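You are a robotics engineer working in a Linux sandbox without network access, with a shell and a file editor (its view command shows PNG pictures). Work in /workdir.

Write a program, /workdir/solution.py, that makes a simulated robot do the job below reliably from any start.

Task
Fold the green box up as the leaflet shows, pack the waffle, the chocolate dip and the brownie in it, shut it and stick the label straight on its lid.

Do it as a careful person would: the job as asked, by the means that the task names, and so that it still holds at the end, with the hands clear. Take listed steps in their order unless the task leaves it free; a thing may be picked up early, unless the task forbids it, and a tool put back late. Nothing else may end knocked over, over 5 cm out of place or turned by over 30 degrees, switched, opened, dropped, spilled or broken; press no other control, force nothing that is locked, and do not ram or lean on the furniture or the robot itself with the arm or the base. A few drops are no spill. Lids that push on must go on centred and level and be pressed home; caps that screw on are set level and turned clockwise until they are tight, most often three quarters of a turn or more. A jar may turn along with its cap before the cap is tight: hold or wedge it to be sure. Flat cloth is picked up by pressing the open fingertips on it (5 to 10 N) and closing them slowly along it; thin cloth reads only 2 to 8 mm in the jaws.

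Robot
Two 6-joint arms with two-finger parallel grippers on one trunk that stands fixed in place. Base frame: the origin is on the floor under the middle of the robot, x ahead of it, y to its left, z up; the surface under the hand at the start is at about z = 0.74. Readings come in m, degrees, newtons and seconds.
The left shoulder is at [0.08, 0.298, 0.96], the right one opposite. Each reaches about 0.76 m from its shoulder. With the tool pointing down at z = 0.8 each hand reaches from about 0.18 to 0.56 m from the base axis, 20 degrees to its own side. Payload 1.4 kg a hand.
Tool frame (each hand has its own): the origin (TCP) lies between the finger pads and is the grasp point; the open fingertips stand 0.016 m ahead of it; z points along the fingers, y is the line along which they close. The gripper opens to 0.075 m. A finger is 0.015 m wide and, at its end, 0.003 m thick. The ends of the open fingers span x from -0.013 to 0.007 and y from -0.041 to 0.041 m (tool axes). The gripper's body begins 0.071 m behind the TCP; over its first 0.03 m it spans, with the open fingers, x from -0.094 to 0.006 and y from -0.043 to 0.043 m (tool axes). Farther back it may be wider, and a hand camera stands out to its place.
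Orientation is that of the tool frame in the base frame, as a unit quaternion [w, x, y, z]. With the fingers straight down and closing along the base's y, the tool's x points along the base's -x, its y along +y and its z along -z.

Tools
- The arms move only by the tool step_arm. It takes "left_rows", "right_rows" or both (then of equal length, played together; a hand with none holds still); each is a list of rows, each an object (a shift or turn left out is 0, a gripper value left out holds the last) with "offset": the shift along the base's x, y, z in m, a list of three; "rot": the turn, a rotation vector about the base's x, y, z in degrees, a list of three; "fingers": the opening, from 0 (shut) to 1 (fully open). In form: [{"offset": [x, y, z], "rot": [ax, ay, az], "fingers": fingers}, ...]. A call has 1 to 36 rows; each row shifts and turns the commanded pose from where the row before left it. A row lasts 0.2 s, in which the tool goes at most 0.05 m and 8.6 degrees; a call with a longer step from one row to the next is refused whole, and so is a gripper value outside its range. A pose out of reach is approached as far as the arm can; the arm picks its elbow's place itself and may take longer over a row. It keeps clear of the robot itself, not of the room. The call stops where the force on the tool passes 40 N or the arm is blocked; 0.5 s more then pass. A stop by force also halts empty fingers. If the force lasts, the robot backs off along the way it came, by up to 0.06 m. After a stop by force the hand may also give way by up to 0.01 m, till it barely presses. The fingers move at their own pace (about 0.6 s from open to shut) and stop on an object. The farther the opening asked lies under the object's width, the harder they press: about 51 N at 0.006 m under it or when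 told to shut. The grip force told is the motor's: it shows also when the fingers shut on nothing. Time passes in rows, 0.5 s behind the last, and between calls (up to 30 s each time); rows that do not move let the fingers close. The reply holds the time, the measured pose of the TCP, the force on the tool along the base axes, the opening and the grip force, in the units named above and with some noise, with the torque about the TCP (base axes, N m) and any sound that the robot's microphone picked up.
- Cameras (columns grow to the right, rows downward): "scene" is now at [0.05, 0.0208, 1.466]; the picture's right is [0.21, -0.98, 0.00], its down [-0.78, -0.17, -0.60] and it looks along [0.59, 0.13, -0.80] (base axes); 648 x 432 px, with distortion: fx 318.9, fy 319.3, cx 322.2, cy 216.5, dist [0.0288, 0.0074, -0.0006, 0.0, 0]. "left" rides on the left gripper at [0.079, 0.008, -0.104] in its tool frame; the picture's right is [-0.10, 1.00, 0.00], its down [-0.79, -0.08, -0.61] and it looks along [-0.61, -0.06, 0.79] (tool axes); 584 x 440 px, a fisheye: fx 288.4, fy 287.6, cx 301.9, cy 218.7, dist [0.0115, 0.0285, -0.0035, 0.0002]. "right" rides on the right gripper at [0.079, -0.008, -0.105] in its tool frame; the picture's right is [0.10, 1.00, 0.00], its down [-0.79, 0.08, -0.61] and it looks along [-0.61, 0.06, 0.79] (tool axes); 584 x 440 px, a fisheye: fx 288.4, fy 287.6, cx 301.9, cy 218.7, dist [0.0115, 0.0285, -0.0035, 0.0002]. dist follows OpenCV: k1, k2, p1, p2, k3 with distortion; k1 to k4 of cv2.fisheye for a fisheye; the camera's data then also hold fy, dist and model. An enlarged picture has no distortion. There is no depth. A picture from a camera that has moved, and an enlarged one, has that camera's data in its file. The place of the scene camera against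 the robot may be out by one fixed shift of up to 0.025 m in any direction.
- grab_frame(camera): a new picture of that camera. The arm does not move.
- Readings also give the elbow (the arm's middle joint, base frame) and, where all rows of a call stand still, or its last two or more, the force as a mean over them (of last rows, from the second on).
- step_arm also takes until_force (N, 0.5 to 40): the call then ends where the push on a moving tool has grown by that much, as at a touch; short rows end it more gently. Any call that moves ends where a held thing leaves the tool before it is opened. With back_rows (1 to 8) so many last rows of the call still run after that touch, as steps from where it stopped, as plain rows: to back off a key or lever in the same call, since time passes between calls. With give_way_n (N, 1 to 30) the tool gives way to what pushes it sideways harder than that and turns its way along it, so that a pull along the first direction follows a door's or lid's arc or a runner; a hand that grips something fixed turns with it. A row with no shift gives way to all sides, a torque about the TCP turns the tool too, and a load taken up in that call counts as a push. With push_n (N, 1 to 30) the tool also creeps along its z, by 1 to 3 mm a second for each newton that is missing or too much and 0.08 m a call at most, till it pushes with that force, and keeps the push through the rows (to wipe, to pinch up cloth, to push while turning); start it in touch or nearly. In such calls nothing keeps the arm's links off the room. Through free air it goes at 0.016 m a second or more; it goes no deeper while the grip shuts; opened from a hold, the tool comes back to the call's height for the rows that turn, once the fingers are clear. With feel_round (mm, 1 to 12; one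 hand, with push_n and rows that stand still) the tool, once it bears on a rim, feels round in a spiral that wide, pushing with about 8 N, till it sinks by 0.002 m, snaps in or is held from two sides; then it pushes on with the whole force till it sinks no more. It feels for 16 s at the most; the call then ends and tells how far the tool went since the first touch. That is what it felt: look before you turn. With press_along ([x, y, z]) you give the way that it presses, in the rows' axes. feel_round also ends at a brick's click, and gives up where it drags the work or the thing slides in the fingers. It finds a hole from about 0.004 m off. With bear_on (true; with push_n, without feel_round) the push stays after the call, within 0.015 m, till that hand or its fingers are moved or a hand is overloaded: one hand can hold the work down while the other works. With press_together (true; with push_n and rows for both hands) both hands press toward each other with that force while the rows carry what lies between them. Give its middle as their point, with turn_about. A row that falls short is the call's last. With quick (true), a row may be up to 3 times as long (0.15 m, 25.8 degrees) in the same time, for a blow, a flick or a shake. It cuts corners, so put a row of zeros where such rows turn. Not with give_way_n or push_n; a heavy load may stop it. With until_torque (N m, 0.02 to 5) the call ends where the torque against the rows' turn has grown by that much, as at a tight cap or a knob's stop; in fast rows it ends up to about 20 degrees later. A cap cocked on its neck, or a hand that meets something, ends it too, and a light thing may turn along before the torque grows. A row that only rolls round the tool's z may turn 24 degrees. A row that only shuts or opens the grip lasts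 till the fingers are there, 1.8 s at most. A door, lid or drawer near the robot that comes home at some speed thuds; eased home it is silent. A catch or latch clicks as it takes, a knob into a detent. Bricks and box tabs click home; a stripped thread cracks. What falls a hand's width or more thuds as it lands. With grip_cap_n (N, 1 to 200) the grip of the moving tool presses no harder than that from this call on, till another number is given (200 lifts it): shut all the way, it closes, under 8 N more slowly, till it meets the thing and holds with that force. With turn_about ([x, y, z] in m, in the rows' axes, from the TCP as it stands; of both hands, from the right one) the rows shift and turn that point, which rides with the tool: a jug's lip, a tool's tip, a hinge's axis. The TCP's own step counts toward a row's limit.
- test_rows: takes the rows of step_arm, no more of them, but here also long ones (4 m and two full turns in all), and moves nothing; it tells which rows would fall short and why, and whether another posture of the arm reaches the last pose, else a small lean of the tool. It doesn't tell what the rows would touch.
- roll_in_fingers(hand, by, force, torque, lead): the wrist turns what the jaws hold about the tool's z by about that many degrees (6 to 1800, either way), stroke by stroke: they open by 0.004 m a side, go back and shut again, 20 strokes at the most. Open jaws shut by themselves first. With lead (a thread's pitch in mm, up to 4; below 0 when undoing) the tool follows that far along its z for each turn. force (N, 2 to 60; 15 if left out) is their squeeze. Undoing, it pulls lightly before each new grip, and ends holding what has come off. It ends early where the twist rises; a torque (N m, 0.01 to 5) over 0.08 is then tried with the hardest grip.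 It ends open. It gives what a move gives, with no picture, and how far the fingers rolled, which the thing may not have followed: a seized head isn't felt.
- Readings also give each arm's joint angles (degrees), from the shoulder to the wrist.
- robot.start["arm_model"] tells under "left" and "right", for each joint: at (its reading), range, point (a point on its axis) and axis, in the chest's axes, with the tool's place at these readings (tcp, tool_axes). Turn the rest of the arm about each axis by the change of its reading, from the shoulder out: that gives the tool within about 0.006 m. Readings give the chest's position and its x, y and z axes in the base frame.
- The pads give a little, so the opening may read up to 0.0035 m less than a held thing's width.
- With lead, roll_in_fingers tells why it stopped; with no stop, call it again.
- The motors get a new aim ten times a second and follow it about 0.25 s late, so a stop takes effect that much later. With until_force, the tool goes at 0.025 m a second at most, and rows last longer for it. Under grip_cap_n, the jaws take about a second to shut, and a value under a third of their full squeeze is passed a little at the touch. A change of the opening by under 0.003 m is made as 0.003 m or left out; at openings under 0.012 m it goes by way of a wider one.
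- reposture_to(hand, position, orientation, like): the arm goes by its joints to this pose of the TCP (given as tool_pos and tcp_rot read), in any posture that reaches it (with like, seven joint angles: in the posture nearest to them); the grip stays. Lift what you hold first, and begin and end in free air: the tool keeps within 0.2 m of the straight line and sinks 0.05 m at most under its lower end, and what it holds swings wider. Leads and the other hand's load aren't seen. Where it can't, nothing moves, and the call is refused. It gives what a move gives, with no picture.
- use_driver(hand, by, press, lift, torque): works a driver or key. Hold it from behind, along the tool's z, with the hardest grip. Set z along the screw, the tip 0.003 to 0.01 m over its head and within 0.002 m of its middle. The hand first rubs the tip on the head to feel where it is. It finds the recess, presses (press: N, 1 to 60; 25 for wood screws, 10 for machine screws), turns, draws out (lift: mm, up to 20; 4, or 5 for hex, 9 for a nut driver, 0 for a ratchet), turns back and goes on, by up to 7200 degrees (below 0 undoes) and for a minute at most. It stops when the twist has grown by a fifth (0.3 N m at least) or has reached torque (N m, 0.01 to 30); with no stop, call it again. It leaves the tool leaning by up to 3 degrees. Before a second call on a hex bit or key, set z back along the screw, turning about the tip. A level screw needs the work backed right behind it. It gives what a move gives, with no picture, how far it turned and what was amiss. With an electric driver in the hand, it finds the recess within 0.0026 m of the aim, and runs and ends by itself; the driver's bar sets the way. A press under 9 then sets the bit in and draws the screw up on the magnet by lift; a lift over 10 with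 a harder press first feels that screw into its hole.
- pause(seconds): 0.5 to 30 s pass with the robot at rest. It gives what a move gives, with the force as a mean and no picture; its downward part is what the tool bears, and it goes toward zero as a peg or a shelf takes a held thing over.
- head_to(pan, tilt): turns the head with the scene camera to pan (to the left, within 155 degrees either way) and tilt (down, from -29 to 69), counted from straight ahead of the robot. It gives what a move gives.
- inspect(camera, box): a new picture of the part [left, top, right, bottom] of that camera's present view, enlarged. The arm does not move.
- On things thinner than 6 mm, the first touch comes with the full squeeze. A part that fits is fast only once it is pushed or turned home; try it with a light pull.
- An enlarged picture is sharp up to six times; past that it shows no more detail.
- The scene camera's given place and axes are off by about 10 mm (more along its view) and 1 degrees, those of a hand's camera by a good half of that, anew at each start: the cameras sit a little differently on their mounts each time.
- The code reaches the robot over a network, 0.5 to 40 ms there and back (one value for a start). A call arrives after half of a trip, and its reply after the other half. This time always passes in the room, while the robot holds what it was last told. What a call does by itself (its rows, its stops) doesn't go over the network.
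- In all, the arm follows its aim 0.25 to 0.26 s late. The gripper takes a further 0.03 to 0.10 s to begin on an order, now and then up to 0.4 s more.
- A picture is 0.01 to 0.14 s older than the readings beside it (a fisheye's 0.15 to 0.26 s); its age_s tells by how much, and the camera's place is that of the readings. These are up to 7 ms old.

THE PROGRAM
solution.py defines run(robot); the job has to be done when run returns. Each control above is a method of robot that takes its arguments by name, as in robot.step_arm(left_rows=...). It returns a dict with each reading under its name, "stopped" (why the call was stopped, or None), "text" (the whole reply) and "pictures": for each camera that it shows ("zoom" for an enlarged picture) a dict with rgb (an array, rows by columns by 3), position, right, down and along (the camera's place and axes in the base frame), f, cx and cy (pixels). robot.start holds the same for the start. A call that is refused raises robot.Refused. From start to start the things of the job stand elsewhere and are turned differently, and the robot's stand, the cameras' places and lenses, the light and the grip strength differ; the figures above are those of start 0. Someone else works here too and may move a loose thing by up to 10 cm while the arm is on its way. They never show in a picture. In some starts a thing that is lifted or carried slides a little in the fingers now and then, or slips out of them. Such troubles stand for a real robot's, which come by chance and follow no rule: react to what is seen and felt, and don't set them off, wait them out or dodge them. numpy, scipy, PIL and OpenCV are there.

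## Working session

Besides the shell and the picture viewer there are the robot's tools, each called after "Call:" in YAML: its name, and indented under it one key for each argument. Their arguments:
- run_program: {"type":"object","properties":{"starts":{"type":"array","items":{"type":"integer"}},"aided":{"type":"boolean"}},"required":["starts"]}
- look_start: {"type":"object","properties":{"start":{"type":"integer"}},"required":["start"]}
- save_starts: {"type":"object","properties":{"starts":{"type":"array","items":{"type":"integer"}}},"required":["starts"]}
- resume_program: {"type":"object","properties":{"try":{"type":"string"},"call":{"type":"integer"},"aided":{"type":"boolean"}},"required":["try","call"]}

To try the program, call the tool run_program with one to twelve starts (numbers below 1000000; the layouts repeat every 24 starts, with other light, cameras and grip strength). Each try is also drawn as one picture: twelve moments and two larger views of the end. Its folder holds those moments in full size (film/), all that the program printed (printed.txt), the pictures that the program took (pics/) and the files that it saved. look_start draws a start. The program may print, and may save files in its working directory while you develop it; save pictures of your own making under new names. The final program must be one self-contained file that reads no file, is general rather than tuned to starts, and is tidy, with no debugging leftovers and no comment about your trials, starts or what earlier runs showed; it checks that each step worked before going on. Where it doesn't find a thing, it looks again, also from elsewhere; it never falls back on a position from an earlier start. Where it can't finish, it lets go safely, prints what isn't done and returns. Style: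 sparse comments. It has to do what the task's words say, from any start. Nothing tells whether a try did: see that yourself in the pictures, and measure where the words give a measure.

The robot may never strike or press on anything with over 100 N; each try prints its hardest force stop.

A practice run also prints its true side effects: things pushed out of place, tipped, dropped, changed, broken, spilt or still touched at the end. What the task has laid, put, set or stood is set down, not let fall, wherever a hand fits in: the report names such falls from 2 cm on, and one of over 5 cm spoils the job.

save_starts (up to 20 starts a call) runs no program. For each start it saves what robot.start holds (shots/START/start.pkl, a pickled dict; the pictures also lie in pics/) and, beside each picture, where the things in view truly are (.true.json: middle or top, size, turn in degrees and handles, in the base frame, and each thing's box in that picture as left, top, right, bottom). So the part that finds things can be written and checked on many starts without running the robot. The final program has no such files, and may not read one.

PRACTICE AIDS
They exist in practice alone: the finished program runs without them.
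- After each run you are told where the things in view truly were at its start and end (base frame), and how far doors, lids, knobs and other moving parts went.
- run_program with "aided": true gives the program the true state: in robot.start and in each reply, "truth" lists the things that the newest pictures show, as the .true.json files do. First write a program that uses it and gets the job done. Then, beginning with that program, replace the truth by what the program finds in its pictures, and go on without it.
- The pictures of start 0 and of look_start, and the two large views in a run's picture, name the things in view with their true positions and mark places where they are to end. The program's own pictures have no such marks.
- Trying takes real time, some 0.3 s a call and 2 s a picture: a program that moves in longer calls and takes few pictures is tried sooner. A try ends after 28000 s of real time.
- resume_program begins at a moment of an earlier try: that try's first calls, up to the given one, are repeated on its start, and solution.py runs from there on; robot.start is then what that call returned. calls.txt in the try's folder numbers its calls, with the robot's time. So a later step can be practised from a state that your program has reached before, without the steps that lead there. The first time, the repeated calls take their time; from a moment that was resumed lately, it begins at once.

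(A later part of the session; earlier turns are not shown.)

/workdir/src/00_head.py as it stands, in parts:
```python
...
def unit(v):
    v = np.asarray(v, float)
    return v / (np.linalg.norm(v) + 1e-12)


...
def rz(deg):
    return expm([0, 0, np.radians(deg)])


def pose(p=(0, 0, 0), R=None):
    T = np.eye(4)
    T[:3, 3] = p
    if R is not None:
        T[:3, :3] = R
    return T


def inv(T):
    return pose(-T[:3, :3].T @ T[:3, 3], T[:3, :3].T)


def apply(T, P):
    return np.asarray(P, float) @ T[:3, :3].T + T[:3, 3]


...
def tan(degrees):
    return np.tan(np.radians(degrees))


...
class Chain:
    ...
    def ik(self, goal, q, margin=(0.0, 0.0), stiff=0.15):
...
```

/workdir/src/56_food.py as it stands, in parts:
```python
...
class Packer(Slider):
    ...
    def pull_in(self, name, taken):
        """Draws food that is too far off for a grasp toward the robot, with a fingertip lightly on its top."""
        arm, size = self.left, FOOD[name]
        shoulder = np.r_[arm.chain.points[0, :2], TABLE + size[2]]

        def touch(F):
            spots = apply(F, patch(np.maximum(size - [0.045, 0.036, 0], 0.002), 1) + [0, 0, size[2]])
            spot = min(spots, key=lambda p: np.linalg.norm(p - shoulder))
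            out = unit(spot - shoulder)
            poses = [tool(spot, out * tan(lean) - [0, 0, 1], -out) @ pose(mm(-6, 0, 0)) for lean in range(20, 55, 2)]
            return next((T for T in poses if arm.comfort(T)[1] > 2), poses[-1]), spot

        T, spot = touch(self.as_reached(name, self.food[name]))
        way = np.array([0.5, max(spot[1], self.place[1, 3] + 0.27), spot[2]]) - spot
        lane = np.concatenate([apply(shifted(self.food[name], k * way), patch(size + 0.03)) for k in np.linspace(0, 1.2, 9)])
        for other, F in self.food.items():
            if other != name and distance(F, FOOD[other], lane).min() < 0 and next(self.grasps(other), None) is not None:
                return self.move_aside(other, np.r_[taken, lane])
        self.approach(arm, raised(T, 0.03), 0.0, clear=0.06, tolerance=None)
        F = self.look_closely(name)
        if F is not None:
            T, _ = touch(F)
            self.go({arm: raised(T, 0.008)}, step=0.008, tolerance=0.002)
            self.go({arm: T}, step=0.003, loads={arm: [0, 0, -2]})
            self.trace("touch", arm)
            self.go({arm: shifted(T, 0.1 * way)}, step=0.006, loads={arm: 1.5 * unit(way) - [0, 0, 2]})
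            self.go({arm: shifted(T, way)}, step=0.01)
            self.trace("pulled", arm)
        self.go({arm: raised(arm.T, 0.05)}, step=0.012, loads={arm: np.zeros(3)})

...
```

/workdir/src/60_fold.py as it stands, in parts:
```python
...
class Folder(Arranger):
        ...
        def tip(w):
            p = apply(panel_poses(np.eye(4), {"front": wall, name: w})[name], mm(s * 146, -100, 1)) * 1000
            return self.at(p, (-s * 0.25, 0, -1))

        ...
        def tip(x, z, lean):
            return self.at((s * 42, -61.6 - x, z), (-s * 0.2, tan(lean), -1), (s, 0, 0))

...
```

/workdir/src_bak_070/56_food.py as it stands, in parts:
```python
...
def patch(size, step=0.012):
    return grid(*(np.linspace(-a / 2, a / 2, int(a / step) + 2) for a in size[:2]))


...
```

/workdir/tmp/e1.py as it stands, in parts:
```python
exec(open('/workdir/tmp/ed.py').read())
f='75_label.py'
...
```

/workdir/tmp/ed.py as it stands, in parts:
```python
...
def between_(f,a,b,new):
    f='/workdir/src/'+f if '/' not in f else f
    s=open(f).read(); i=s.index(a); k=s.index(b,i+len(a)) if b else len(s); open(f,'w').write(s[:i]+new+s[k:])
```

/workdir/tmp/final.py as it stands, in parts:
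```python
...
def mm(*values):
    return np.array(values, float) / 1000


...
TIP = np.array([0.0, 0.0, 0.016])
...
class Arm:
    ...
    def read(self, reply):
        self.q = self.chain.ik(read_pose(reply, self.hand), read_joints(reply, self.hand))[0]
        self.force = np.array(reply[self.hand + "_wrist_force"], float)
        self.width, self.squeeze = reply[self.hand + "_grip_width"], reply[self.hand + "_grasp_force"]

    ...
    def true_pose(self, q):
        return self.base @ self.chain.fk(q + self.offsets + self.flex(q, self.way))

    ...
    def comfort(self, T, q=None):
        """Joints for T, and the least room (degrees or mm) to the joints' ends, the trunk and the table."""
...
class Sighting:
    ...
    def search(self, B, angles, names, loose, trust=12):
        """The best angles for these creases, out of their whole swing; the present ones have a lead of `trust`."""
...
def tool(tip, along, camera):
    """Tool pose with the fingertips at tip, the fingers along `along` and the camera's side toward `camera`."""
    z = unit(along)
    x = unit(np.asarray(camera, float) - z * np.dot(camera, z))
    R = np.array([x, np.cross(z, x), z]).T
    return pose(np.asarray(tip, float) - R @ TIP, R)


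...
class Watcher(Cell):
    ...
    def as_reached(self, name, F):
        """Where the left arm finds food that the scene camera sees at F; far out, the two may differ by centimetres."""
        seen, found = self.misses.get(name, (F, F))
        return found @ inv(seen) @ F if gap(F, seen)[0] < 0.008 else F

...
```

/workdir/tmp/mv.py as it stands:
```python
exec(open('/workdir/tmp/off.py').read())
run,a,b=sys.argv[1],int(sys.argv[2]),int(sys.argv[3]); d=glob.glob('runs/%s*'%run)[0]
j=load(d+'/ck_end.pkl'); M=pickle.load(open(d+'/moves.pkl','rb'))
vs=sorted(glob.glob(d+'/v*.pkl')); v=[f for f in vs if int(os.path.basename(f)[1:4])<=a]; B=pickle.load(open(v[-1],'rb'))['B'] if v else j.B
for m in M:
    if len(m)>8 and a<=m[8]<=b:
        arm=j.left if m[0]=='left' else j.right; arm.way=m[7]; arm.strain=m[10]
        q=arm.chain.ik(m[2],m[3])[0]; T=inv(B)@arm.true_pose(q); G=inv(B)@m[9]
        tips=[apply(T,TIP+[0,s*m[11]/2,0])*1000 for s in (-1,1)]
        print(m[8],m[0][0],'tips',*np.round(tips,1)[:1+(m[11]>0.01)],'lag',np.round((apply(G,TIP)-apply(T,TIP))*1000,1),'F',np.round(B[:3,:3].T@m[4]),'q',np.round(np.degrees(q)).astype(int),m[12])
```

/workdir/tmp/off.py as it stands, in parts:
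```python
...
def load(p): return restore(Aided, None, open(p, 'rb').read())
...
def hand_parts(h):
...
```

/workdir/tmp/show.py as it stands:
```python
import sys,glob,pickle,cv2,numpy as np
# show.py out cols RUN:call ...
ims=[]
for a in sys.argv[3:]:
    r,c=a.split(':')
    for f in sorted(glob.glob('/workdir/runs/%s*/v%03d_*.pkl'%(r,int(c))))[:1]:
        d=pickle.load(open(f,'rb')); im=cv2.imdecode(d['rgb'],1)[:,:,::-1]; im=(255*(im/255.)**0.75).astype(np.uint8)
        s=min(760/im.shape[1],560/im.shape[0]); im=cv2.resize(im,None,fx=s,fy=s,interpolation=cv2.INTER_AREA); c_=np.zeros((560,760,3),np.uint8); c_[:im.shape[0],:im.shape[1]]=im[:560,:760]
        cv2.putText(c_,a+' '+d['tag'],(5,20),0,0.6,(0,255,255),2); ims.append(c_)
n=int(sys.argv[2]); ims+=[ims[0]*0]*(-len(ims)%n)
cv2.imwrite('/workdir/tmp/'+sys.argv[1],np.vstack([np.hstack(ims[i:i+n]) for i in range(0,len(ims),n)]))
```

```bash
cd /workdir && python3 tmp/show.py out.jpg 2 094_start183:123 094_start183:558 094_start183:573 094_start183:120
```

```text
(no output)
```

View /workdir/tmp/out.jpg

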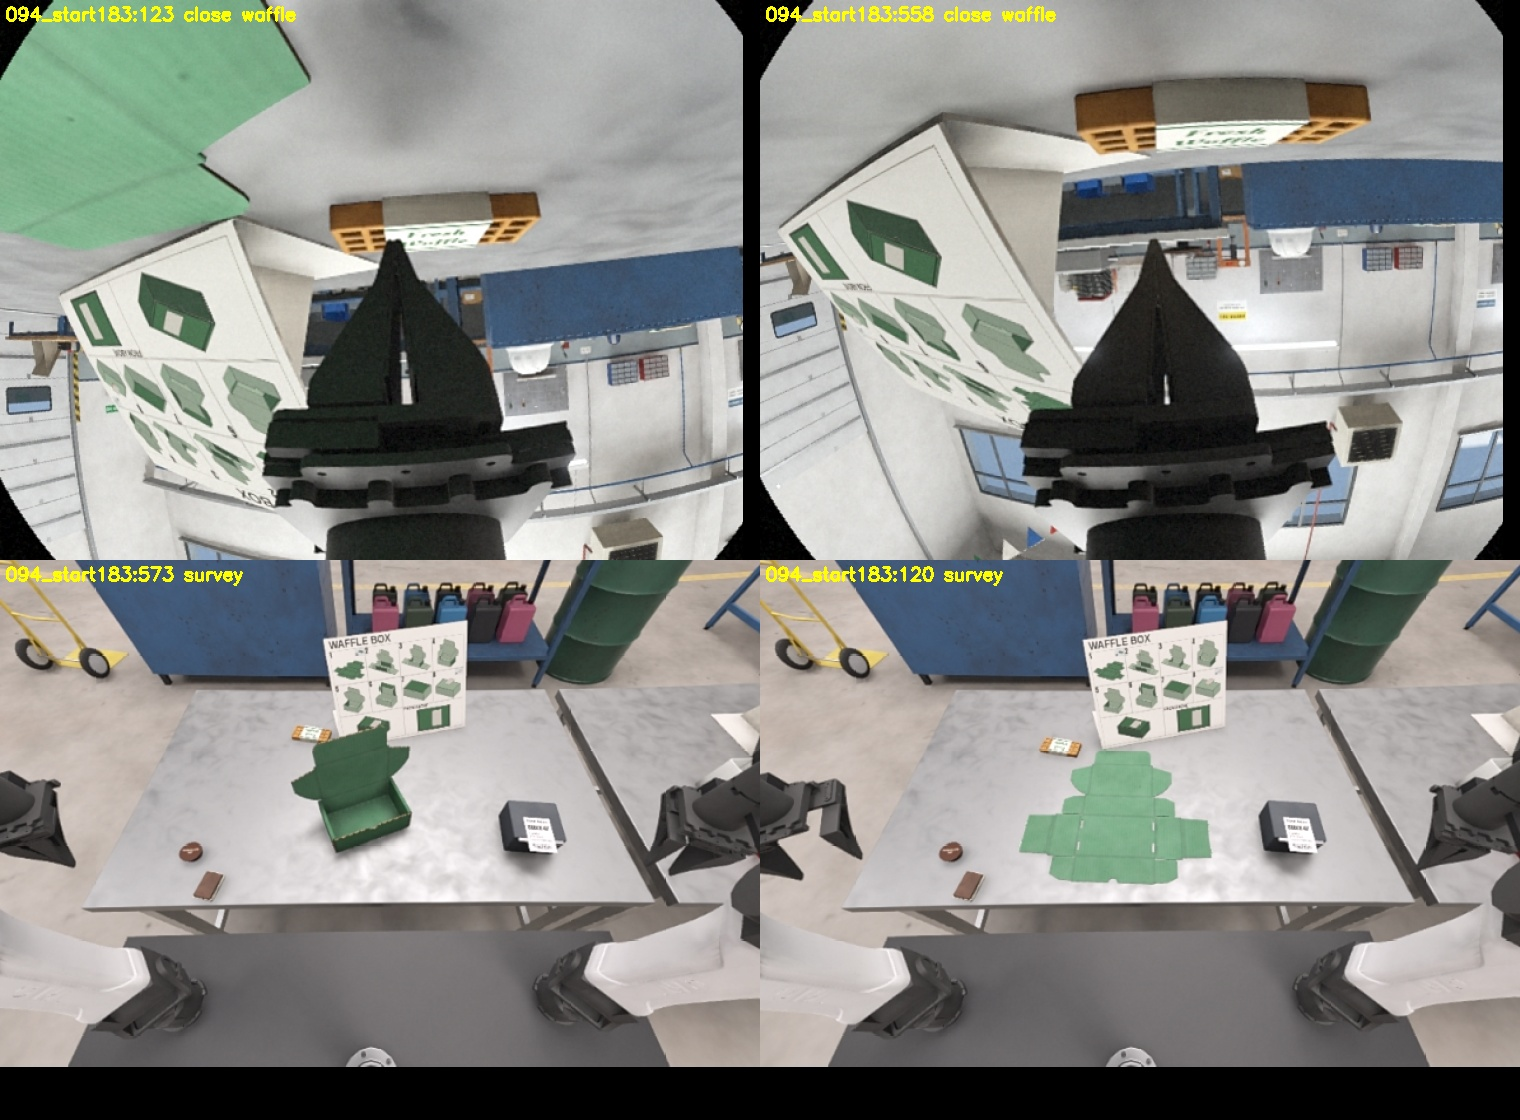

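```bash
cd /workdir && awk -F'[][]' '$2>=590 && $2<=690' runs/094_start181/log.txt | cut -c1-210; OMP_NUM_THREADS=1 python3 tmp/mv.py 094_start181 622 641
```

```text
[600] set down w[502, 35, 752],110,t0 c[471, -30, 758],34,t5 b[577, 325, 748],-3,t0 l[440, -296, 815],-92,t0 l tip [ 44.8 -17.8   9.4] err [1.6 0.  0.7] F [-5. -3.  0.] g6.4 w51
[605] aim left [ 1.9 -1.7  3.9] 0.26
[606] look  [474, 23] -68   984/65 
[607] survey b[570, 327],-2 e4/-1 l[441, -290],-92 e3/0 packed c w
[608] top 72.12 w[502, 35, 752],110,t0 c[468, -27, 753],33,t4 b[577, 325, 748],-3,t0 l[440, -296, 815],-92,t0
[609] top 72.19 w[502, 35, 752],110,t0 c[468, -27, 753],33,t4 b[577, 325, 748],-3,t0 l[440, -296, 815],-92,t0
[610] look  [474, 23] -68   986/63 
[611] survey b[571, 327],-2 e4/-1 l[441, -290],-92 e3/0 packed c w
[614] aim left [-1.1  1.1 -1.5] 0.32
[616] close brownie 0.70 [ 3. 10. -8.] -0.9
[626] gripped brownie w[502, 35, 752],110,t0 c[468, -27, 753],33,t4 b[515, 285, 748],-1,t0 l[440, -296, 815],-92,t0 l tip [-253.8  211.2    9.7] err [1.9 2.8 4.1] F [-1.  1. -0.] g12.3 w0
[629] look  [474, 23] -68   971/78 
[630] survey b[511, 286],1 e2/-1 l[441, -290],-92 e3/0 packed c w
[633] close brownie 0.68 [ 1. 10. -7.] -0.7
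[638] STOPPED stopped in row 2 (left hand): the force on the tool passed its limit at 73 N (the readings are from after the stop); the commanded pose is now the measured one
[638] trying stopped in row 2 (left hand): the force on the tool passed its limit at 73 N (the readings are from after the stop); the commanded pose is now the measured one
[647] aim left [-1.3 -3.9 -2.4] 1.18
[648] look  [469, 22] -66  lid=3  964/74 
[649] survey b[511, 287],-0 e2/-1 l[441, -290],-92 e3/1 packed c w
[652] close brownie 0.72 [-2. -0. -7.] 0.3
[661] gripped brownie w[496, 35, 752],112,t0 c[464, -28, 753],34,t4 b[515, 285, 748],-1,t0 l[440, -296, 815],-92,t0 l tip [-235.7  148.3    2.7] err [ 0.6  0.1 -1.4] F [1. 4. 0.] g3.7 w55
[662] route left via 25 spare 1 least 8
[674] set down w[496, 35, 752],112,t0 c[465, -28, 753],34,t4 b[440, 42, 754],-68,t1 l[440, -296, 815],-92,t0 l tip [-35.3 -15.8   6.1] err [ 0.7 -1.   0.1] F [-1. -1. -1.] g3.8 w55
[678] look  [469, 22] -66  lid=2  964/59 
[679] survey l[441, -290],-92 e3/1 packed b c w
[680] top 86.09 w[496, 35, 752],112,t0 c[465, -28, 753],34,t4 b[440, 42, 751],-68,t0 l[440, -296, 815],-92,t0
[680] CKPT pack_food call 680
[680] == fold_wings cpu 57
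[686] aim right [-1.  -0.5 -1.3] 0.26
[687] look  [469, 22] -66  lid=2  954/68 
[688] hold left 0
622 l tips [-239.6  248.    13.3] [-270.5  179.7   11.9] lag [-0.6 -5.4 -3.1] F [-3. -7.  0.] q [ -3  68  46  62 105  85]  oF1
623 l tips [-239.9  243.4   12. ] [-270.8  175.    11.9] lag [-0.3 -0.8 -2.5] F [-1. -2.  1.] q [ -3  68  46  63 104  85]  oF1
624 l tips [-239.9  243.7    2.9] [-270.9  175.4    2.4] lag [-0.3 -1.1 -2.2] F [ 0. -1.  1.] q [ -3  68  48  61 104  85]  oF1
625 l tips [-239.2  244.2    7.3] [-270.1  175.9    7. ] lag [-1.  -1.6 -1.5] F [-1. -1. -2.] q [ -3  68  46  62 104  85]  oF1
626 l tips [-253.8  211.2    9.7] lag [-1.9 -2.8 -4.1] F [-1.  1. -0.] q [ -3  68  46  62 104  85]  oF0
627 l tips [-238.1  245.5   10.3] [-269.2  177.2    9.5] lag [-2.  -3.  -4.2] F [ 0.  4. -1.] q [ -3  68  46  62 104  85]  oF1
628 l tips [-462.6  -50.1  234.4] [-537.5  -54.8  234.6] lag [-2.4 -0.9 -0.6] F [-0.  4.  1.] q [-41   5  97  78  88 -15]  oF2
631 l tips [-214.3  166.8  112. ] [-241.6   96.9  111.6] lag [-3.3 -0.6 -2.3] F [-2. -3.  0.] q [  3  44  67  68 105  95]  oF0
632 l tips [-211.3  164.6   63.7] [-238.3   94.6   63.3] lag [ -6.8   2.2 -18.2] F [-3.  0.  8.] q [  2  47  74  58 102  94] wL=-4 lid=-2 oF1
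634 l tips [-208.4  176.6   61.2] [-235.2  106.7   57. ] lag [-19.2  -5.3 -27.9] F [-0.  1.  9.] q [  1  47  75  54 100  93] wL=-6 oF1
635 l tips [-203.8  182.6   57. ] [-230.   112.6   50.5] lag [-24.1 -11.3 -22.5] F [-2.  2. 15.] q [ 1 47 76 51 98 93] wL=-7 lid=-7 oF1
636 l tips [-206.6  180.    56.1] [-233.4  110.2   50.7] lag [-21.   -8.8 -22.1] F [-2.  2. 16.] q [ 1 47 76 52 98 92] lid=-10 oF2
637 l tips [-204.7  172.5   55. ] [-231.9  102.7   51.4] lag [-22.7  -1.3 -21.9] F [-2.  3. 18.] q [ 1 47 76 53 98 92] wL=-6 lid=-7 oF1
638 l tips [-223.1  155.    16.3] [-253.5   86.6   19.9] lag [-2.7 15.5 13.1] F [-1. -0.  0.] q [  3  51  78  53 105  91] wL=2 lid=2 oF0
639 l tips [-222.1  154.8   16. ] [-252.7   86.5   19.7] lag [-0.5 -0.  -0.1] F [-1.  0. -0.] q [  3  51  78  53 105  91]  oF0
640 l tips [-222.1  154.8   16. ] [-252.7   86.5   19.7] lag [-0.5 -0.  -0.1] F [-0. -0.  0.] q [  3  51  78  53 105  91]  oF1
641 l tips [-198.7  155.    75.6] [-229.6   86.6   77. ] lag [-6.3 -4.9 -1.3] F [ 0.  0. -0.] q [  5  46  72  63 104  94]  oF1
```

```bash
cd /workdir && grep -E "TROUBLE|GAVE UP|Traceback|trying|STOPPED" runs/094_start*/log.txt | grep -v "left the tool" | grep -v start183 | cut -c1-200; for s in 184 187 190; do n=$(grep -m1 -n "force on the tool" runs/094_start$s/log.txt | cut -d: -f1); echo == $s; sed -n "$((n-4)),$((n+5))p" runs/094_start$s/log.txt | cut -c1-190; done; sed -n 1,120p src/60_fold.py
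```

```text
runs/094_start181/log.txt:[638] STOPPED stopped in row 2 (left hand): the force on the tool passed its limit at 73 N (the readings are from after the stop); the commanded pose is now the measured one
runs/094_start181/log.txt:[638] trying stopped in row 2 (left hand): the force on the tool passed its limit at 73 N (the readings are from after the stop); the commanded pose is now the measured one
runs/094_start182/log.txt:[161] TROUBLE the flat box was not found ['persist', 'get_bearings', 'calibrate']
runs/094_start182/log.txt:[322] TROUBLE the flat box was not found ['persist', 'get_bearings', 'calibrate']
runs/094_start182/log.txt:[483] TROUBLE the flat box was not found ['persist', 'get_bearings', 'calibrate']
runs/094_start182/log.txt:[483] GAVE UP the flat box was not found
runs/094_start184/log.txt:[187] STOPPED stopped in row 6 (right hand): the force on the tool passed its limit at 40 N (the readings are from after the stop); the commanded pose is now the measured one
runs/094_start184/log.txt:[188] trying stopped in row 6 (right hand): the force on the tool passed its limit at 40 N (the readings are from after the stop); the commanded pose is now the measured one
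runs/094_start187/log.txt:[208] STOPPED stopped in row 6 (right hand): the force on the tool passed its limit at 40 N (the readings are from after the stop); the commanded pose is now the measured one
runs/094_start187/log.txt:[209] trying stopped in row 6 (right hand): the force on the tool passed its limit at 40 N (the readings are from after the stop); the commanded pose is now the measured one
runs/094_start190/log.txt:[92] STOPPED stopped in row 4 (left hand): the force on the tool passed its limit at 40 N (the readings are from after the stop); the commanded pose is now the measured one
runs/094_start190/log.txt:[92] trying stopped in row 4 (left hand): the force on the tool passed its limit at 40 N (the readings are from after the stop); the commanded pose is now the measured one
runs/094_start190/log.txt:[206] STOPPED stopped in row 6 (right hand): the force on the tool passed its limit at 40 N (the readings are from after the stop); the commanded pose is now the measured one
runs/094_start190/log.txt:[207] trying stopped in row 6 (right hand): the force on the tool passed its limit at 40 N (the readings are from after the stop); the commanded pose is now the measured one
== 184
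[164] look fearL [431, 66] -88  feL=19 beL=95  1638/32 
[174] look front,fearL,fearR [431, 66] -88  F=25/24 feL=28 beL=95  1517/88 
[179] look fearL [431, 67] -88  F=18 feL=9 beL=95  1544/98 
[179] CKPT wall20 call 179
[187] STOPPED stopped in row 6 (right hand): the force on the tool passed its limit at 40 N (the readings are from after the stop); the commanded pose is now the measured one
[188] trying stopped in row 6 (right hand): the force on the tool passed its limit at 40 N (the readings are from after the stop); the commanded pose is now the measured one
[194] aim left [-4.9  2.8  1.1] 0.6
[195] look front,fearL,fearR [475, 65] -95  F=62/60 feL=12/11 beL=102/93!  1212/70 
[200] aim right [-2.5 -4.  -5.3] 1.94
[214] look  [430, 75] -90  F=62 feL=12 beL=101  1882/99 
== 187
[187] aim left [-2.5  0.4 -1. ] 0.35
[196] look front,fearL,fearR [423, 42] -90  F=25/24 feL=28 beL=98  1617/80 
[201] look fearL [423, 42] -90  F=17 feL=9 beL=98  1681/45 
[201] CKPT wall20 call 201
[208] STOPPED stopped in row 6 (right hand): the force on the tool passed its limit at 40 N (the readings are from after the stop); the commanded pose is now the measured one
[209] trying stopped in row 6 (right hand): the force on the tool passed its limit at 40 N (the readings are from after the stop); the commanded pose is now the measured one
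[215] aim left [-4.5  0.3  0.2] 0.56
[216] look front,fearL,fearR [475, 36] -97  F=61/60 feL=11/10 beL=103/96  1229/72 
[221] aim right [-4.7 -4.7 -6.5] 1.62
[233] look  [429, 51] -89 ERR[0, -3, 0] F=61 feL=11 beL=104  1943/77 
== 190
[85] look  [450, -9] -149   1583/34 
[86] survey w[592, 313],127 e4/3 c[422, 382],1 e4/-0 b[326, 295],114 e3/-1 l[340, -361],-91 e4/1 packed
[90] dragged [10.  8.] box [0.448, -0.001, 0.742] -138 tilt 0 |  
[91] dragged [10. 21.] box [0.439, 0.01, 0.742] -127 tilt 0 |  
[92] STOPPED stopped in row 4 (left hand): the force on the tool passed its limit at 40 N (the readings are from after the stop); the commanded pose is now the measured one
[92] trying stopped in row 4 (left hand): the force on the tool passed its limit at 40 N (the readings are from after the stop); the commanded pose is now the measured one
[101] aim left [-1.8  1.2 -4.2] 1.11
[103] aim right [-0.7 -2.1 -2.2] 0.73
[105] look  [440, 18] -121   1685/27 
[106] survey w[590, 311],130 e6/0 c[422, 382],1 e4/-0 b[326, 295],113 e3/-0 l[340, -361],-91 e4/1 packed
# ---------------------------------------------------------------- folding

class Folder(Arranger):
    """Moves that fold the box. Places are in mm in the box frame; s is -1 on the left and 1 on the right."""

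    def at(self, tip, along, camera=(0, -1, 0), finger=None, width=OPEN):
        """Tool pose; with `finger` (a direction), the tip of the finger on that side goes to `tip`."""
        T = tool(mm(*tip), along, camera)
        if finger is not None:
            T = T @ pose([0, -width / 2 * np.sign(T[:3, 1] @ finger), 0])
        return self.B @ T

    def on_panel(self, name, angles, tip, along, camera):
        return panel_poses(self.B, angles)[name] @ tool(mm(*tip), along, camera)

    def spot(self, name, point, **angles):
        """A point of a panel, in the box frame, with some creases at other angles than they are now."""
        return apply(panel_poses(np.eye(4), {**self.angles, **angles})[name], mm(*point)) * 1000

    def turning(self, T, point, axis, torque):
        """The force at the fingertips that puts this torque on a crease."""
        axis = self.force(*axis)
        lever = apply(T, TIP) - apply(self.B, mm(*point))
        lever -= axis * (lever @ axis)
        return torque * np.cross(axis, lever) / (lever @ lever)

    def hold(self, arm, spot=None, along=None):
        """Keeps a fingertip pressed on the box's floor, anew if the box has moved under it."""
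        if spot is None:
            spot, along = ((30, 20, 0), (-0.55, 0, -1)) if arm is self.right else ((-16, 14, 0), (0.4, 0.6, -1))

        def press(arm):
            T = self.at(spot, along)
            self.approach(arm, raised(T, 0.012), 0.0, tolerance=0.003)
            self.go({arm: T}, step=0.004)
            self.bear({arm: [0, 0, -17]})
            self.bear({arm: [0, 0, -17 + np.clip(arm.force[2] - 24, 0, 4)]}, 1)

        for _ in range(4):
            if arm.load[2] < -12 and np.linalg.norm((apply(inv(self.B) @ arm.T, TIP) - mm(*spot))[:2]) < 0.012:
                return
            if arm.load.any():
                self.let_go(arm, 0.03)
            self.put_back()
            self.trying(press, arm)
            self.look()
        raise Trouble("the box can't be held down")

    def put_back(self):
        """Slides the half-folded box back to its place: by its front wall, or with two fingertips while that is low."""
        for _ in range(3):
            d, a = gap(self.B, self.place)
            if d < 0.018 and a < 9:
                return
            self.park()
            if self.angles["front"] > 60:
                self.trying(self.tow, self.right)
            else:
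                self.trying(self.drag, self.drag_paths([self.place]))
            self.park()
            self.look()

    def tow(self, arm):
        self.approach(arm, self.on_panel("front", self.angles, (arm.side * 35, -104, -0.8), (-arm.side * 0.2, 1, 0), (arm.side, 0, 0)), 0.5)
        self.grip(arm, 0.0, grip_cap_n=35)
        self.turn_box(arm, self.place)
        self.release(arm, 0.03)

    def turn_box(self, arm, goal):
        """Slides the box to `goal` by the wall that this hand holds."""
        held = inv(self.B) @ arm.T
        self.play({arm: [arm.T] * 2}, loads={arm: [0, 0, -3]})
        self.go({arm: [B @ held for B in line(self.B, goal, 0.012, 5)]}, tolerance=0.003)
        self.B = arm.T @ inv(held)

    def let_go(self, arm, up=0.11):
        self.bear({arm: np.zeros(3)}, 3)
        self.go({arm: raised(arm.goal, up)})

    def edge_stroke(self, arm, crease, v, edge, stages):
        """Catches a side flap's edge with one pad and takes it through stages of (places, inward force).

        Places are counted outward and up from the crease. At first only friction lifts the edge."""
        s, holder, (x, z) = arm.side, self.other(arm), edge
        hold, harder = holder.load.copy(), self.attempt % 3
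        least = np.clip(np.degrees((self.to_feeder(apply(self.B, mm(s * 242, v, 0))) - 0.048) / OPEN), 1, 6 - 5 * (self.attempt % 4 == 3))

        def pad(x, z):
            return arm.eased(self.at((s * (crease + x), v, z), (-s * tan(np.interp(x, [110, 135], [7, least])), 0, -1),
                                     finger=(s, 0, 0)), self.B[:3, 0])

        def push(points, newtons, step, down=0):
            inward = self.force(-s * newtons, 0, 0)
            self.go({arm: [pad(*p) for p in points]}, step=step,
                    loads={arm: inward - [0, 0, down], holder: hold - 0.45 * inward})

        if z < 16:
            down = 3.5 + 0.7 * harder
            self.approach(arm, pad(x + 10, 5), 1.0, tolerance=0.005)
            if arm.lag[2] < -0.008:
                raise Stopped("a finger has landed on something")
            push([(x + 9, -2), (x + 6, -3)], 0, 0.003, down)
            push([(x + 2, -3), (x - 2, -3)], 7, 0.003, down)
            push([(x - 3, -3), (x - 4, -3)], 9.5 + harder, 0.003, down - 0.5)
            push([(x - 2, max(7, z)), polar(15, np.hypot(x, z) - 2)], 7 + harder, 0.003)
        else:
            self.approach(arm, pad(x + 14, max(3, z - 22)), 1.0, tolerance=0.005)
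            push([(x - 4, max(3, z - 22))], 3, 0.004)
        for points, newtons in stages:
            points = [p for p in points if p[0] < x - 3]
            if points:
                push(points, newtons if z < 16 else min(newtons, 3), 0.006 if newtons else 0.009)
        return pad

    def crease_back_ear(self, arm):
        pad = self.edge_stroke(arm, 100, 84, polar(self.angles["bear" + "LR"[arm.side > 0]], 56.3), (
            ([polar(a, 52) for a in (20, 28, 36)], 6), ([(34, 31), (26, 31)], 3.5), ([polar(a, 40) for a in (62, 75)], 0.5),
            ([polar(a, 42) for a in range(85, 176, 10)], 0)))
        self.bear({arm: [0, 0, -6]}, 7)
        self.trace("flat", arm)
```

```bash
cd /workdir && sed -n 120,200p src/60_fold.py; for a in "184 178 189" "187 200 210" "186 0 0"; do OMP_NUM_THREADS=1 python3 tmp/mv.py 094_start$a; done; n=$(grep "CKPT wall20" runs/094_start186/log.txt | awk '{print $NF}'); OMP_NUM_THREADS=1 python3 tmp/mv.py 094_start186 $n $((n+14))
```

```text
        self.trace("flat", arm)
        self.go({arm: [pad(*polar(a, r)) for a, r in ((160, 44), (130, 46), (100, 50), (80, 60), (80, 90))]},
                step=0.015, loads={arm: np.zeros(3)})

    def lift_front_ear(self, arm):
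        pad = self.edge_stroke(arm, 100, -90, polar(self.angles["fear" + "LR"[arm.side > 0]], 56.3), (
            ([polar(a, 52) for a in (20, 24, 28)], 2.8), ([polar(a, 45) for a in (34, 47)], 0), ([polar(47, 45)], 0)))
        self.go({arm: [pad(62, 25), pad(66, 60)]}, step=0.012)

    def lift_front_wall(self, arm):
        """Takes the raised ear as a handle, bends the front wall up by it and lays the ear flat again."""
        s, name = arm.side, "fear" + "LR"[arm.side > 0]

        def leaning(wall, lean):
            return self.on_panel(name, {"front": wall, name: 55}, (s * 126, -92, -0.8), (-s, tan(lean), 0), (0, -1, 0))

        lean = max((12, 15, 18, 21), key=lambda lean: min(arm.comfort(leaning(wall, lean))[1] for wall in (0, 56)))
        T = leaning(0, lean)
        lower = apply(inv(self.B), apply(T, TIP) - 0.015 * T[:3, 1] * np.sign(T[2, 1])) * 1000

        def under(x, z):
            return shifted(T, self.force(s * (100 + x) - lower[0], 0, z - lower[2]) / 1000)

        self.approach(arm, under(68, 5), 0.4, tolerance=0.003)
        self.go({arm: [under(50, 5), under(40, 8), T]}, step=0.006)
        self.grip(arm, 0.0)
        self.go({arm: [leaning(a, lean) for a in (10, 20, 30, 40, 50, 56, 45, 35, 25)]}, turn=4)
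        self.grip(arm, 0.4)
        self.go({arm: arm.goal @ pose([0, 0, -0.045])})

    def flatten_front_ear(self, arm):
        s, name = arm.side, "fear" + "LR"[arm.side > 0]
        wall = self.angles["front"] - 4

        def tip(w):
            p = apply(panel_poses(np.eye(4), {"front": wall, name: w})[name], mm(s * 146, -100, 1)) * 1000
            return self.at(p, (-s * 0.25, 0, -1))

        self.approach(arm, tip(45), 0.0, tolerance=None)
        self.go({arm: [tip(w) for w in (30, 15, 0, -8, -8, 15, 45)]}, step=0.005)

    def overbend_front_wall(self, arm):
        s = arm.side

        def tip(x, z, lean):
            return self.at((s * 42, -61.6 - x, z), (-s * 0.2, tan(lean), -1), (s, 0, 0))

        def arc(angles, radius, lean, torque):
            path = [tip(*polar(a, radius), lean) for a in angles]
            self.go({arm: path}, step=0.005 if angles[0] > 100 else 0.008, loads={arm: self.turning(path[-1], (0, -61.6, 0), (-1, 0, 0), torque)})

        first = self.angles["front"]
        x, z = polar(first, 67.7)
        self.approach(arm, tip(x + 18, max(6, z - 22), 19), 0.0, tolerance=0.004)
        self.go({arm: tip(x - 3, max(6, z - 22), 24)}, step=0.006)
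        for angles in ((20, 35), (50, 65), (80, 95), (110, 125)):
            if angles[0] > first - 5:
                arc(angles, 54, 24, 0.3 if angles[0] > 1.6 * first else 0.08)
        arc((135, 145), 56, 15, 0.4)
        for torque in (0.9, 1.15, 1.35, 1.5):
            arc((163,), 56, 15, torque)
            if np.linalg.norm(arm.force) > 30:
                break
        self.bear({arm: arm.load}, 12)
        self.trace("flat", arm)
        self.go({arm: [tip(*polar(a, 54), 15) for a in (155, 140)]}, step=0.01, loads={arm: np.zeros(3)})
        self.go({arm: [tip(*polar(a, 54), 15) for a in (120, 100, 85)] + [tip(25, 60, 10), tip(25, 100, 10)]}, step=0.015)

    def crease_front_ear(self, arm):
        """Sweeps the upright ear round with a fingertip, low down so that the wall isn't pushed over."""
        s, wall = arm.side, min(self.angles["front"], 86) - 4

        def tip(w, up=0, off=4):
            (c, n), roll = polar(w, 1), np.interp(w, [10, 90], [70, 50])
            front, out = np.interp(w, [0, 40, 100, 150], [0.6, 0.45, 0, -0.3]), np.interp(w, [0, 60, 120, 170], [0, 0.25, 0.3, 0.2])
            ahead, inward = polar(roll, 1)
            z = 11 + up + max(0, 35 * n * np.cos(np.radians(wall)))
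            return self.at((s * (100 + 35 * c + off * n), -61.6 + 35 * n - off * c, z), (-s * out, front, -1),
                           (-s * inward, -ahead, -front * ahead - out * inward))

        first = self.angles["fear" + "LR"[s > 0]] - 8
178 l tips [-411.5 -178.9  231. ] lag [ 1.7 -0.   1.1] F [ 1. -3. -2.] q [-41   5  99  79  90 -16]  oF21
180 l tips [ -47.2 -147.7  118.4] lag [5.8 2.9 3.2] F [-3. -1. -0.] q [ 53  -1 131  30 100 -39]  oF20
181 l tips [ -48.2 -148.     4.8] lag [5.8 3.9 1.2] F [-1.  1.  1.] q [ 53  20 142  -1 100 -40]  oF20
182 l tips [ -42.8 -145.5    4.7] lag [0.4 1.3 1.3] F [-1. -2.  1.] q [ 53  20 142  -2 100 -40]  oF21
183 l tips [ -43.7 -130.6    3.5] lag [1.3 7.4 2.5] F [ 0. -3.  3.] q [ 53  22 142  -5 103 -41]  oF21
184 l tips [ -44.6 -117.3   27.3] lag [ 2.3 11.3  3.7] F [-0. -4. -2.] q [ 50  17 139   2 101 -44] F=39 oF20
185 l tips [-44.8 -81.2  52.5] lag [ 2.5 -3.4 -3.6] F [-1. -4. -5.] q [ 46  15 134   5 102 -48] F=77 oF19
186 l tips [-44.1 -54.9  56. ] lag [ 1.7 -2.2 -2.2] F [-3. -8.  1.] q [ 43  18 130   6 101 -51] F=102 oF22
187 l tips [-40.8 -34.   50.1] lag [-1.5  3.2 -5.8] F [1. 1. 1.] q [ 40  22 126   6  99 -53] F=121 feL=2 beR=1 oF2
188 r tips [26.4 20.8 -1.2] lag [-4.6 -7.8  1.2] F [ 1.  2. 15.] q [30 62 68 35 68 36] F=76 feL=11 oF2
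189 l tips [-47.1 -41.7  47.4] lag [5.  6.8 2.3] F [ 2.  2. -1.] q [ 40  21 127   7  99 -53] F=69 oF17
200 l tips [-425.5 -181.1  229.8] lag [-1.8 -4.2  2.3] F [ 2. -2. -1.] q [-41   5  97  79  91 -15]  oF19
202 l tips [ -43.3 -149.3  118.8] lag [2.3 4.6 2.8] F [-2. -2. -1.] q [ 54   2 128  32  99 -38]  oF20
203 l tips [ -44.  -146.2    5.1] lag [2.  2.3 0.9] F [0. 0. 1.] q [ 54  21 139   2  99 -38]  oF18
204 l tips [ -44.9 -126.1    2.5] lag [2.9 3.1 3.5] F [ 0. -2.  3.] q [ 53  23 139  -3 102 -41]  oF18
205 l tips [ -45.4 -112.5   26.3] lag [3.4 7.  4.6] F [-1. -3. -3.] q [ 51  19 136   4 101 -43] F=40 oF20
206 l tips [-43.9 -76.9  51.6] lag [ 1.9 -7.2 -2.7] F [-2. -4. -4.] q [ 47  18 130   8 102 -47] F=78 oF18
207 l tips [-42.2 -52.5  54.1] lag [ 0.3 -4.1 -0.3] F [-1. -8.  0.] q [ 44  21 126   9 100 -50] F=103 oF22
208 l tips [-39.2 -32.7  47.7] lag [-2.7  2.4 -3.5] F [1. 0. 3.] q [ 42  25 122   9  98 -52] F=112 feL=3 beR=1 oF2
209 r tips [31.3 22.4 -1.8] lag [-3.6 -2.9  1.8] F [ 1.  4. 19.] q [28 58 76 30 65 34] F=67 feL=10 oF2
210 l tips [-44.5 -38.3  43.9] lag [5.1 6.  3.5] F [ 2.  2. -2.] q [ 42  24 123  10  99 -52] F=61 oF19
358 l tips [ -47.2 -145.9  117.6] lag [6.1 0.3 4. ] F [-2.  0. -0.] q [ 54  -1 131  26  98 -42]  oF20
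359 l tips [ -48.2 -146.9    2.6] lag [6.1 1.9 3.4] F [-1.  0.  2.] q [ 54  20 142  -5  98 -43]  oF20
360 l tips [ -45.8 -141.6    4.6] lag [ 3.7 -3.4  1.4] F [-2.  1. -1.] q [ 54  20 142  -6  99 -43]  oF20
361 l tips [ -37.6 -143.     6.1] lag [-4.6 -2.  -0.1] F [ 1. -0. -2.] q [ 55  20 141  -6  98 -42]  oF21
362 l tips [ -39.8 -131.     3.3] lag [-2.3  7.   2.7] F [ 1. -4.  3.] q [ 54  22 141 -10 101 -44] F=15 oF20
363 l tips [ -41.1 -118.3   26.4] lag [-1.  12.3  4.5] F [ 0. -5. -1.] q [ 51  17 138  -2  99 -47] F=37 oF20
364 l tips [-42.1 -81.6  52.1] lag [-0.1 -2.9 -3.2] F [-2. -3. -5.] q [ 47  15 134   1  99 -51] F=76 oF19
365 l tips [-41.5 -56.6  52.9] lag [-0.7 -0.4  0.9] F [-2. -8.  2.] q [ 44  18 129   2  98 -54] F=102 oF21
366 l tips [-39.9 -30.4  41.6] lag [-2.3 -0.3  2.6] F [-1. -5.  2.] q [ 41  24 124   2  96 -57] F=132 feL=0 beR=1 tL=1 oF21
367 l tips [-39.1 -22.1  32.6] lag [-3.1  6.2 -0.5] F [-1. -7. 11.] q [ 37  29 113  15  88 -59] F=142 feL=-15 feR=-14 oF20
368 l tips [-36.7 -15.4  21.5] lag [-5.5  7.2 -5.1] F [ 1. -8. 20.] q [ 36  33 111  15  88 -59] F=155 feL=-52 feR=-52 oF21
369 l tips [-35.7 -14.1  15.4] lag [-6.5  5.9  0.9] F [ 4. -6. 23.] q [ 36  33 112  13  87 -59] F=162 feL=-78 feR=-78 oF20
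370 l tips [-35.4 -14.3  14.7] lag [-6.8  6.1  1.6] F [ 4. -7. 27.] q [ 36  33 112  12  87 -60]  oF18
371 l tips [-36.4 -15.7  11.1] lag [-5.8  7.6  5.3] F [ 3. -7. 27.] q [ 36  34 112  12  87 -60]  oF19
```

```bash
cd /workdir && cat > tmp/ob.py <<'E'
exec(open('/workdir/tmp/off.py').read())
import re
for d in sorted(glob.glob('runs/094_start*'))+sorted(glob.glob('runs/089_start*')):
    log=open(d+'/log.txt').read()
    m=re.search(r'CKPT wall20 call (\d+)',log)
    if not m: continue
    n=int(m[1]); j=load(d+'/ck_wall20.pkl'); M=pickle.load(open(d+'/moves.pkl','rb'))
    stops=[int(x) for x in re.findall(r'\[(\d+)\] STOPPED',log)]
    R=j.right; TR=R.T; PR={k:apply(TR,P) for k,P in hand_parts(0).items()}
    for m in M:
        if m[8]>n and m[0]=='left':
            a=j.left; a.way=m[7]; a.strain=m[10]; q=a.chain.ik(m[2],m[3])[0]; T=a.true_pose(q); tip=apply(inv(j.B)@T,TIP)*1000
            if tip[1]>-42:
                PL={k:apply(T,P) for k,P in hand_parts(0).items()}
                dd=sorted((cKDTree(PR[k]).query(PL[l])[0].min()*1000,l,k) for k in PR for l in PL)[0]
                print(d[-3:],'STOP' if m[8] in stops else '    ',tip,'gap %.0f %s/%s'%dd,'Rtip',apply(inv(j.B)@TR,TIP)*1000,'cam',apply(inv(j.B)@TR,mm(79,0,-104))*1000,'RF',R.force,np.degrees(R.q).round(),m[12]); break
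E
OMP_NUM_THREADS=1 python3 tmp/ob.py; sed -n 184,189p runs/094_start184/calls.txt;  sed -n 363,367p runs/094_start186/calls.txt
```

```text
178      [-41.4 -26.1  46.9] gap 31 body/cam Rtip [28.1 19.  -1.9] cam [ 79.2 -64.2 103.5] RF [ 1.  -1.2 20.7] [26. 58. 75. 32. 63. 35.] F=128 feL=1 beR=1 tL=1 oF20
180      [-44.2 -26.3  44.6] gap 36 body/cam Rtip [27.8 18.9 -1.6] cam [ 83.8 -62.1 103. ] RF [-0.3  0.6 20. ] [29. 58. 77. 30. 65. 33.] F=130 feL=0 oL=-0 oF19
181      [-42.2 -28.8  44. ] gap 35 body/cam Rtip [28.5 20.1 -0.8] cam [ 83.8 -60.7 104.3] RF [-0.6 -1.  20.5] [29. 62. 68. 36. 64. 31.] F=130 feL=0 beR=1 tL=1 oF20
183      [-38.  -23.5  45.3] gap 27 body/cam Rtip [25.8 21.  -3.2] cam [ 78.5 -62.6 101.1] RF [ 0.9 -0.5 19.8] [26. 58. 76. 29. 63. 31.] F=130 feL=0 beR=1 oF18
184 STOP [-40.5 -33.8  50.1] gap 32 body/cam Rtip [26.3 18.7 -1.2] cam [ 78.3 -65.1 103.4] RF [-0.8 -2.1 20.8] [30. 62. 68. 35. 67. 36.] F=121 feL=2 beR=1 oF2
185      [-39.4 -25.6  44.3] gap 38 body/cam Rtip [30.8 16.3 -5. ] cam [ 87.4 -62.  101.3] RF [ 0.5 -0.4 18.3] [27. 59. 74. 33. 65. 32.] F=132 feL=0 oL=-0 oF19
186      [-39.7 -30.3  41.6] gap 30 body/cam Rtip [25.6 15.  -1.8] cam [ 81.  -64.5 104.3] RF [ 1.4 -0.3 19.4] [30. 57. 78. 26. 64. 33.] F=132 feL=0 beR=1 tL=1 oF21
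187 STOP [-39.3 -33.   47.7] gap 36 body/cam Rtip [31.5 18.8 -1.7] cam [ 85.7 -61.5 104.3] RF [ 0.8  0.2 19.2] [28. 58. 76. 30. 65. 34.] F=112 feL=3 beR=1 oF2
188      [-37.5 -26.3  47.3] gap 34 body/cam Rtip [27.3 16.5 -2.1] cam [ 83.4 -62.1 104.3] RF [ 0.6 -0.8 20.4] [29. 57. 79. 28. 66. 33.] F=131 feL=0 oL=-0 oF20
189      [-40.8 -27.8  45.3] gap 29 body/cam Rtip [24.  17.3 -2.7] cam [ 77.5 -63.5 103.4] RF [ 1.2 -2.  20. ] [28. 59. 75. 31. 67. 30.] F=130 feL=0 beR=1 tL=1 oF19
190 STOP [-41.3 -35.1  46.6] gap 28 body/cam Rtip [23.9 17.5 -3.3] cam [ 73.9 -66.5 102. ] RF [ 1.8 -2.1 20.7] [28. 59. 73. 32. 67. 32.] F=124 feL=1 beR=1 tL=1 oF4
110      [-39.6 -24.6  45.7] gap 38 body/cam Rtip [30.6 19.9 -2.7] cam [ 87.5 -59.8 102.6] RF [ 1.3 -0.7 19.2] [29. 59. 74. 32. 65. 31.] F=130 feL=0 oL=-0 oF19
111      [-40.4 -21.7  47.4] gap 38 body/cam Rtip [30.9 18.6 -2. ] cam [ 88.6 -59.2 104.1] RF [ 1.1  0.3 20.4] [26. 59. 73. 33. 62. 29.] F=128 feL=1 beR=1 tL=1 oF19
117      [-39.3 -30.1  44. ] gap 36 body/cam Rtip [26.1 16.6 -3.5] cam [ 83.4 -61.3 102.8] RF [ 1.6  1.  20.1] [29. 60. 73. 32. 67. 30.] F=131 feL=0 oL=-0 oF18
123 STOP [-40.8 -33.2  50.6] gap 39 body/cam Rtip [29.  20.3  0.4] cam [ 85.1 -60.5 105.1] RF [-0.2 -1.1 19.6] [28. 58. 77. 32. 65. 34.] F=123 feL=1 beR=1 tL=1 oF1
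126      [-39.9 -25.   43.7] gap 34 body/cam Rtip [28.2 17.8 -4.8] cam [ 84.  -62.4 100.6] RF [ 2.   0.  19.5] [36. 65. 62. 32. 68. 43.] F=131 feL=0 oL=-0 oF19
144      [-42.6 -28.6  42.7] gap 36 body/cam Rtip [26.5 19.1  0.5] cam [ 85.5 -59.7 105.2] RF [-0.4  0.1 19.1] [31. 65. 63. 36. 65. 32.] F=132 feL=0 beR=1 tL=1 oF20
145      [-44.7 -25.5  45.4] gap 31 body/cam Rtip [27.7 17.7 -3.1] cam [ 78.9 -64.  103.5] RF [ 1.6 -0.6 20. ] [29. 58. 75. 30. 65. 32.] F=130 feL=0 beR=1 oF19
146      [-41.9 -26.1  47.3] gap 38 body/cam Rtip [30.1 18.6 -1. ] cam [ 88.7 -59.3 104.5] RF [ 0.3 -0.7 20.6] [28. 59. 75. 33. 65. 33.] F=129 feL=0 beR=1 tL=1 oF21
148      [-42.5 -25.9  44.9] gap 27 body/cam Rtip [25.5 18.9 -0.7] cam [ 75.3 -66.8 103.2] RF [-0.6 -1.  20.1] [27. 60. 72. 35. 64. 29.] F=130 feL=0 beR=1 tL=1 oF19
149      [-44.2 -28.5  42.3] gap 38 body/cam Rtip [29.1 18.1 -0.5] cam [ 86.9 -59.9 105.4] RF [-0.2 -0.5 20.7] [32. 65. 63. 36. 64. 36.] F=132 feL=0 oL=-0 oF21
151      [-38.9 -26.7  46.3] gap 32 body/cam Rtip [26.2 12.6 -2.7] cam [ 83.8 -65.1 103.5] RF [ 1.6 -1.1 21.4] [37. 67. 59. 34. 68. 40.] F=132 feL=0 oL=-0 oF21
160      [-41.2 -27.3  45.9] gap 22 body/cam Rtip [23.7 16.7 -0.9] cam [ 70.7 -70.1 103.5] RF [ 0.6 -2.3 20.5] [30. 63. 67. 37. 68. 35.] F=129 feL=1 beR=1 tL=1 oF20
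184 278.1 s step_arm
185 279.4 s step_arm
186 280.7 s step_arm
187 282.3 s step_arm
188 283.4 s step_arm
189 284.6 s step_arm
363 515.8 s step_arm
364 517.1 s step_arm
365 518.6 s step_arm
366 520.3 s step_arm
367 521.9 s step_arm
```

```bash
cd /workdir && cat tmp/ed.py && python3 - <<'E'
exec(open('/workdir/tmp/ed.py').read())
between_('56_food.py','''        def touch(F):
''','''        way = np.array''','''        def touch(F):
            """Rolled on its side, the hand reaches farther before its camera meets the table."""
            best = -np.inf,
            for inset in (0.018, 0.012, 0.007):
                spots = apply(F, patch(np.maximum(size - np.array([2.5, 2, 0]) * inset, 0.002), 1) + [0, 0, size[2]])
                spot = min(spots, key=lambda p: np.linalg.norm(p - shoulder))
                out = unit(spot - shoulder)
                for hand, leans in ((pose(mm(-6, 0, 0)), range(20, 51, 2)), (pose(mm(-3, 0, 0), rz(-100)), range(44, 57, 2))):
                    for lean in leans:
                        T = tool(spot, out * tan(lean) - [0, 0, 1], -out) @ hand
                        best = max(best, (arm.comfort(T)[1], T, spot), key=lambda choice: choice[0])
                        if best[0] > 2 - 5 * (inset < 0.018):
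                            return best[1:]
            return best[1:]

        T, spot = touch(self.as_reached(name, self.food[name]))
''')
E
sed -n 128,175p src/56_food.py
```

```text
def sub(f,a,b,n=1):
    f='/workdir/src/'+f if '/' not in f else f
    s=open(f).read(); assert s.count(a)>=1,(f,a); assert n==0 or s.count(a)==1,('many',f,a); open(f,'w').write(s.replace(a,b))
def between_(f,a,b,new):
    f='/workdir/src/'+f if '/' not in f else f
    s=open(f).read(); i=s.index(a); k=s.index(b,i+len(a)) if b else len(s); open(f,'w').write(s[:i]+new+s[k:])
    def pull_in(self, name, taken):
        """Draws food that is too far off for a grasp toward the robot, with a fingertip lightly on its top."""
        arm, size = self.left, FOOD[name]
        shoulder = np.r_[arm.chain.points[0, :2], TABLE + size[2]]

        def touch(F):
            """Rolled on its side, the hand reaches farther before its camera meets the table."""
            best = -np.inf,
            for inset in (0.018, 0.012, 0.007):
                spots = apply(F, patch(np.maximum(size - np.array([2.5, 2, 0]) * inset, 0.002), 1) + [0, 0, size[2]])
                spot = min(spots, key=lambda p: np.linalg.norm(p - shoulder))
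                out = unit(spot - shoulder)
                for hand, leans in ((pose(mm(-6, 0, 0)), range(20, 51, 2)), (pose(mm(-3, 0, 0), rz(-100)), range(44, 57, 2))):
                    for lean in leans:
                        T = tool(spot, out * tan(lean) - [0, 0, 1], -out) @ hand
                        best = max(best, (arm.comfort(T)[1], T, spot), key=lambda choice: choice[0])
                        if best[0] > 2 - 5 * (inset < 0.018):
                            return best[1:]
            return best[1:]

        T, spot = touch(self.as_reached(name, self.food[name]))
        way = np.array([0.5, max(spot[1], self.place[1, 3] + 0.27), spot[2]]) - spot
        lane = np.concatenate([apply(shifted(self.food[name], k * way), patch(size + 0.03)) for k in np.linspace(0, 1.2, 9)])
        for other, F in self.food.items():
            if other != name and distance(F, FOOD[other], lane).min() < 0 and next(self.grasps(other), None) is not None:
                return self.move_aside(other, np.r_[taken, lane])
        self.approach(arm, raised(T, 0.03), 0.0, clear=0.06, tolerance=None)
        F = self.look_closely(name)
        if F is not None:
            T, _ = touch(F)
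            self.go({arm: raised(T, 0.008)}, step=0.008, tolerance=0.002)
            self.go({arm: T}, step=0.003, loads={arm: [0, 0, -2]})
            self.trace("touch", arm)
            self.go({arm: shifted(T, 0.1 * way)}, step=0.006, loads={arm: 1.5 * unit(way) - [0, 0, 2]})
            self.go({arm: shifted(T, way)}, step=0.01)
            self.trace("pulled", arm)
        self.go({arm: raised(arm.T, 0.05)}, step=0.012, loads={arm: np.zeros(3)})

    def pack(self, name):
        """Lowers the food in front of its place, then pushes it back, which leaves room for the tuck flap."""
        arm = self.left
        G, T = self.packing(name, self.food[name])
        if not self.take_up(name, G):
            return
        T = self.B @ T
        if name == "waffle":
            self.set_down(name, G, [shifted(T, self.force(0, v, z) / 1000) for v, z in ((-20, 80), (-5, 22), (0, 0))], 0.095, 0.008)
            self.play({arm: [shifted(T, self.force(0, -0.002, 0.004))] * 2})
```

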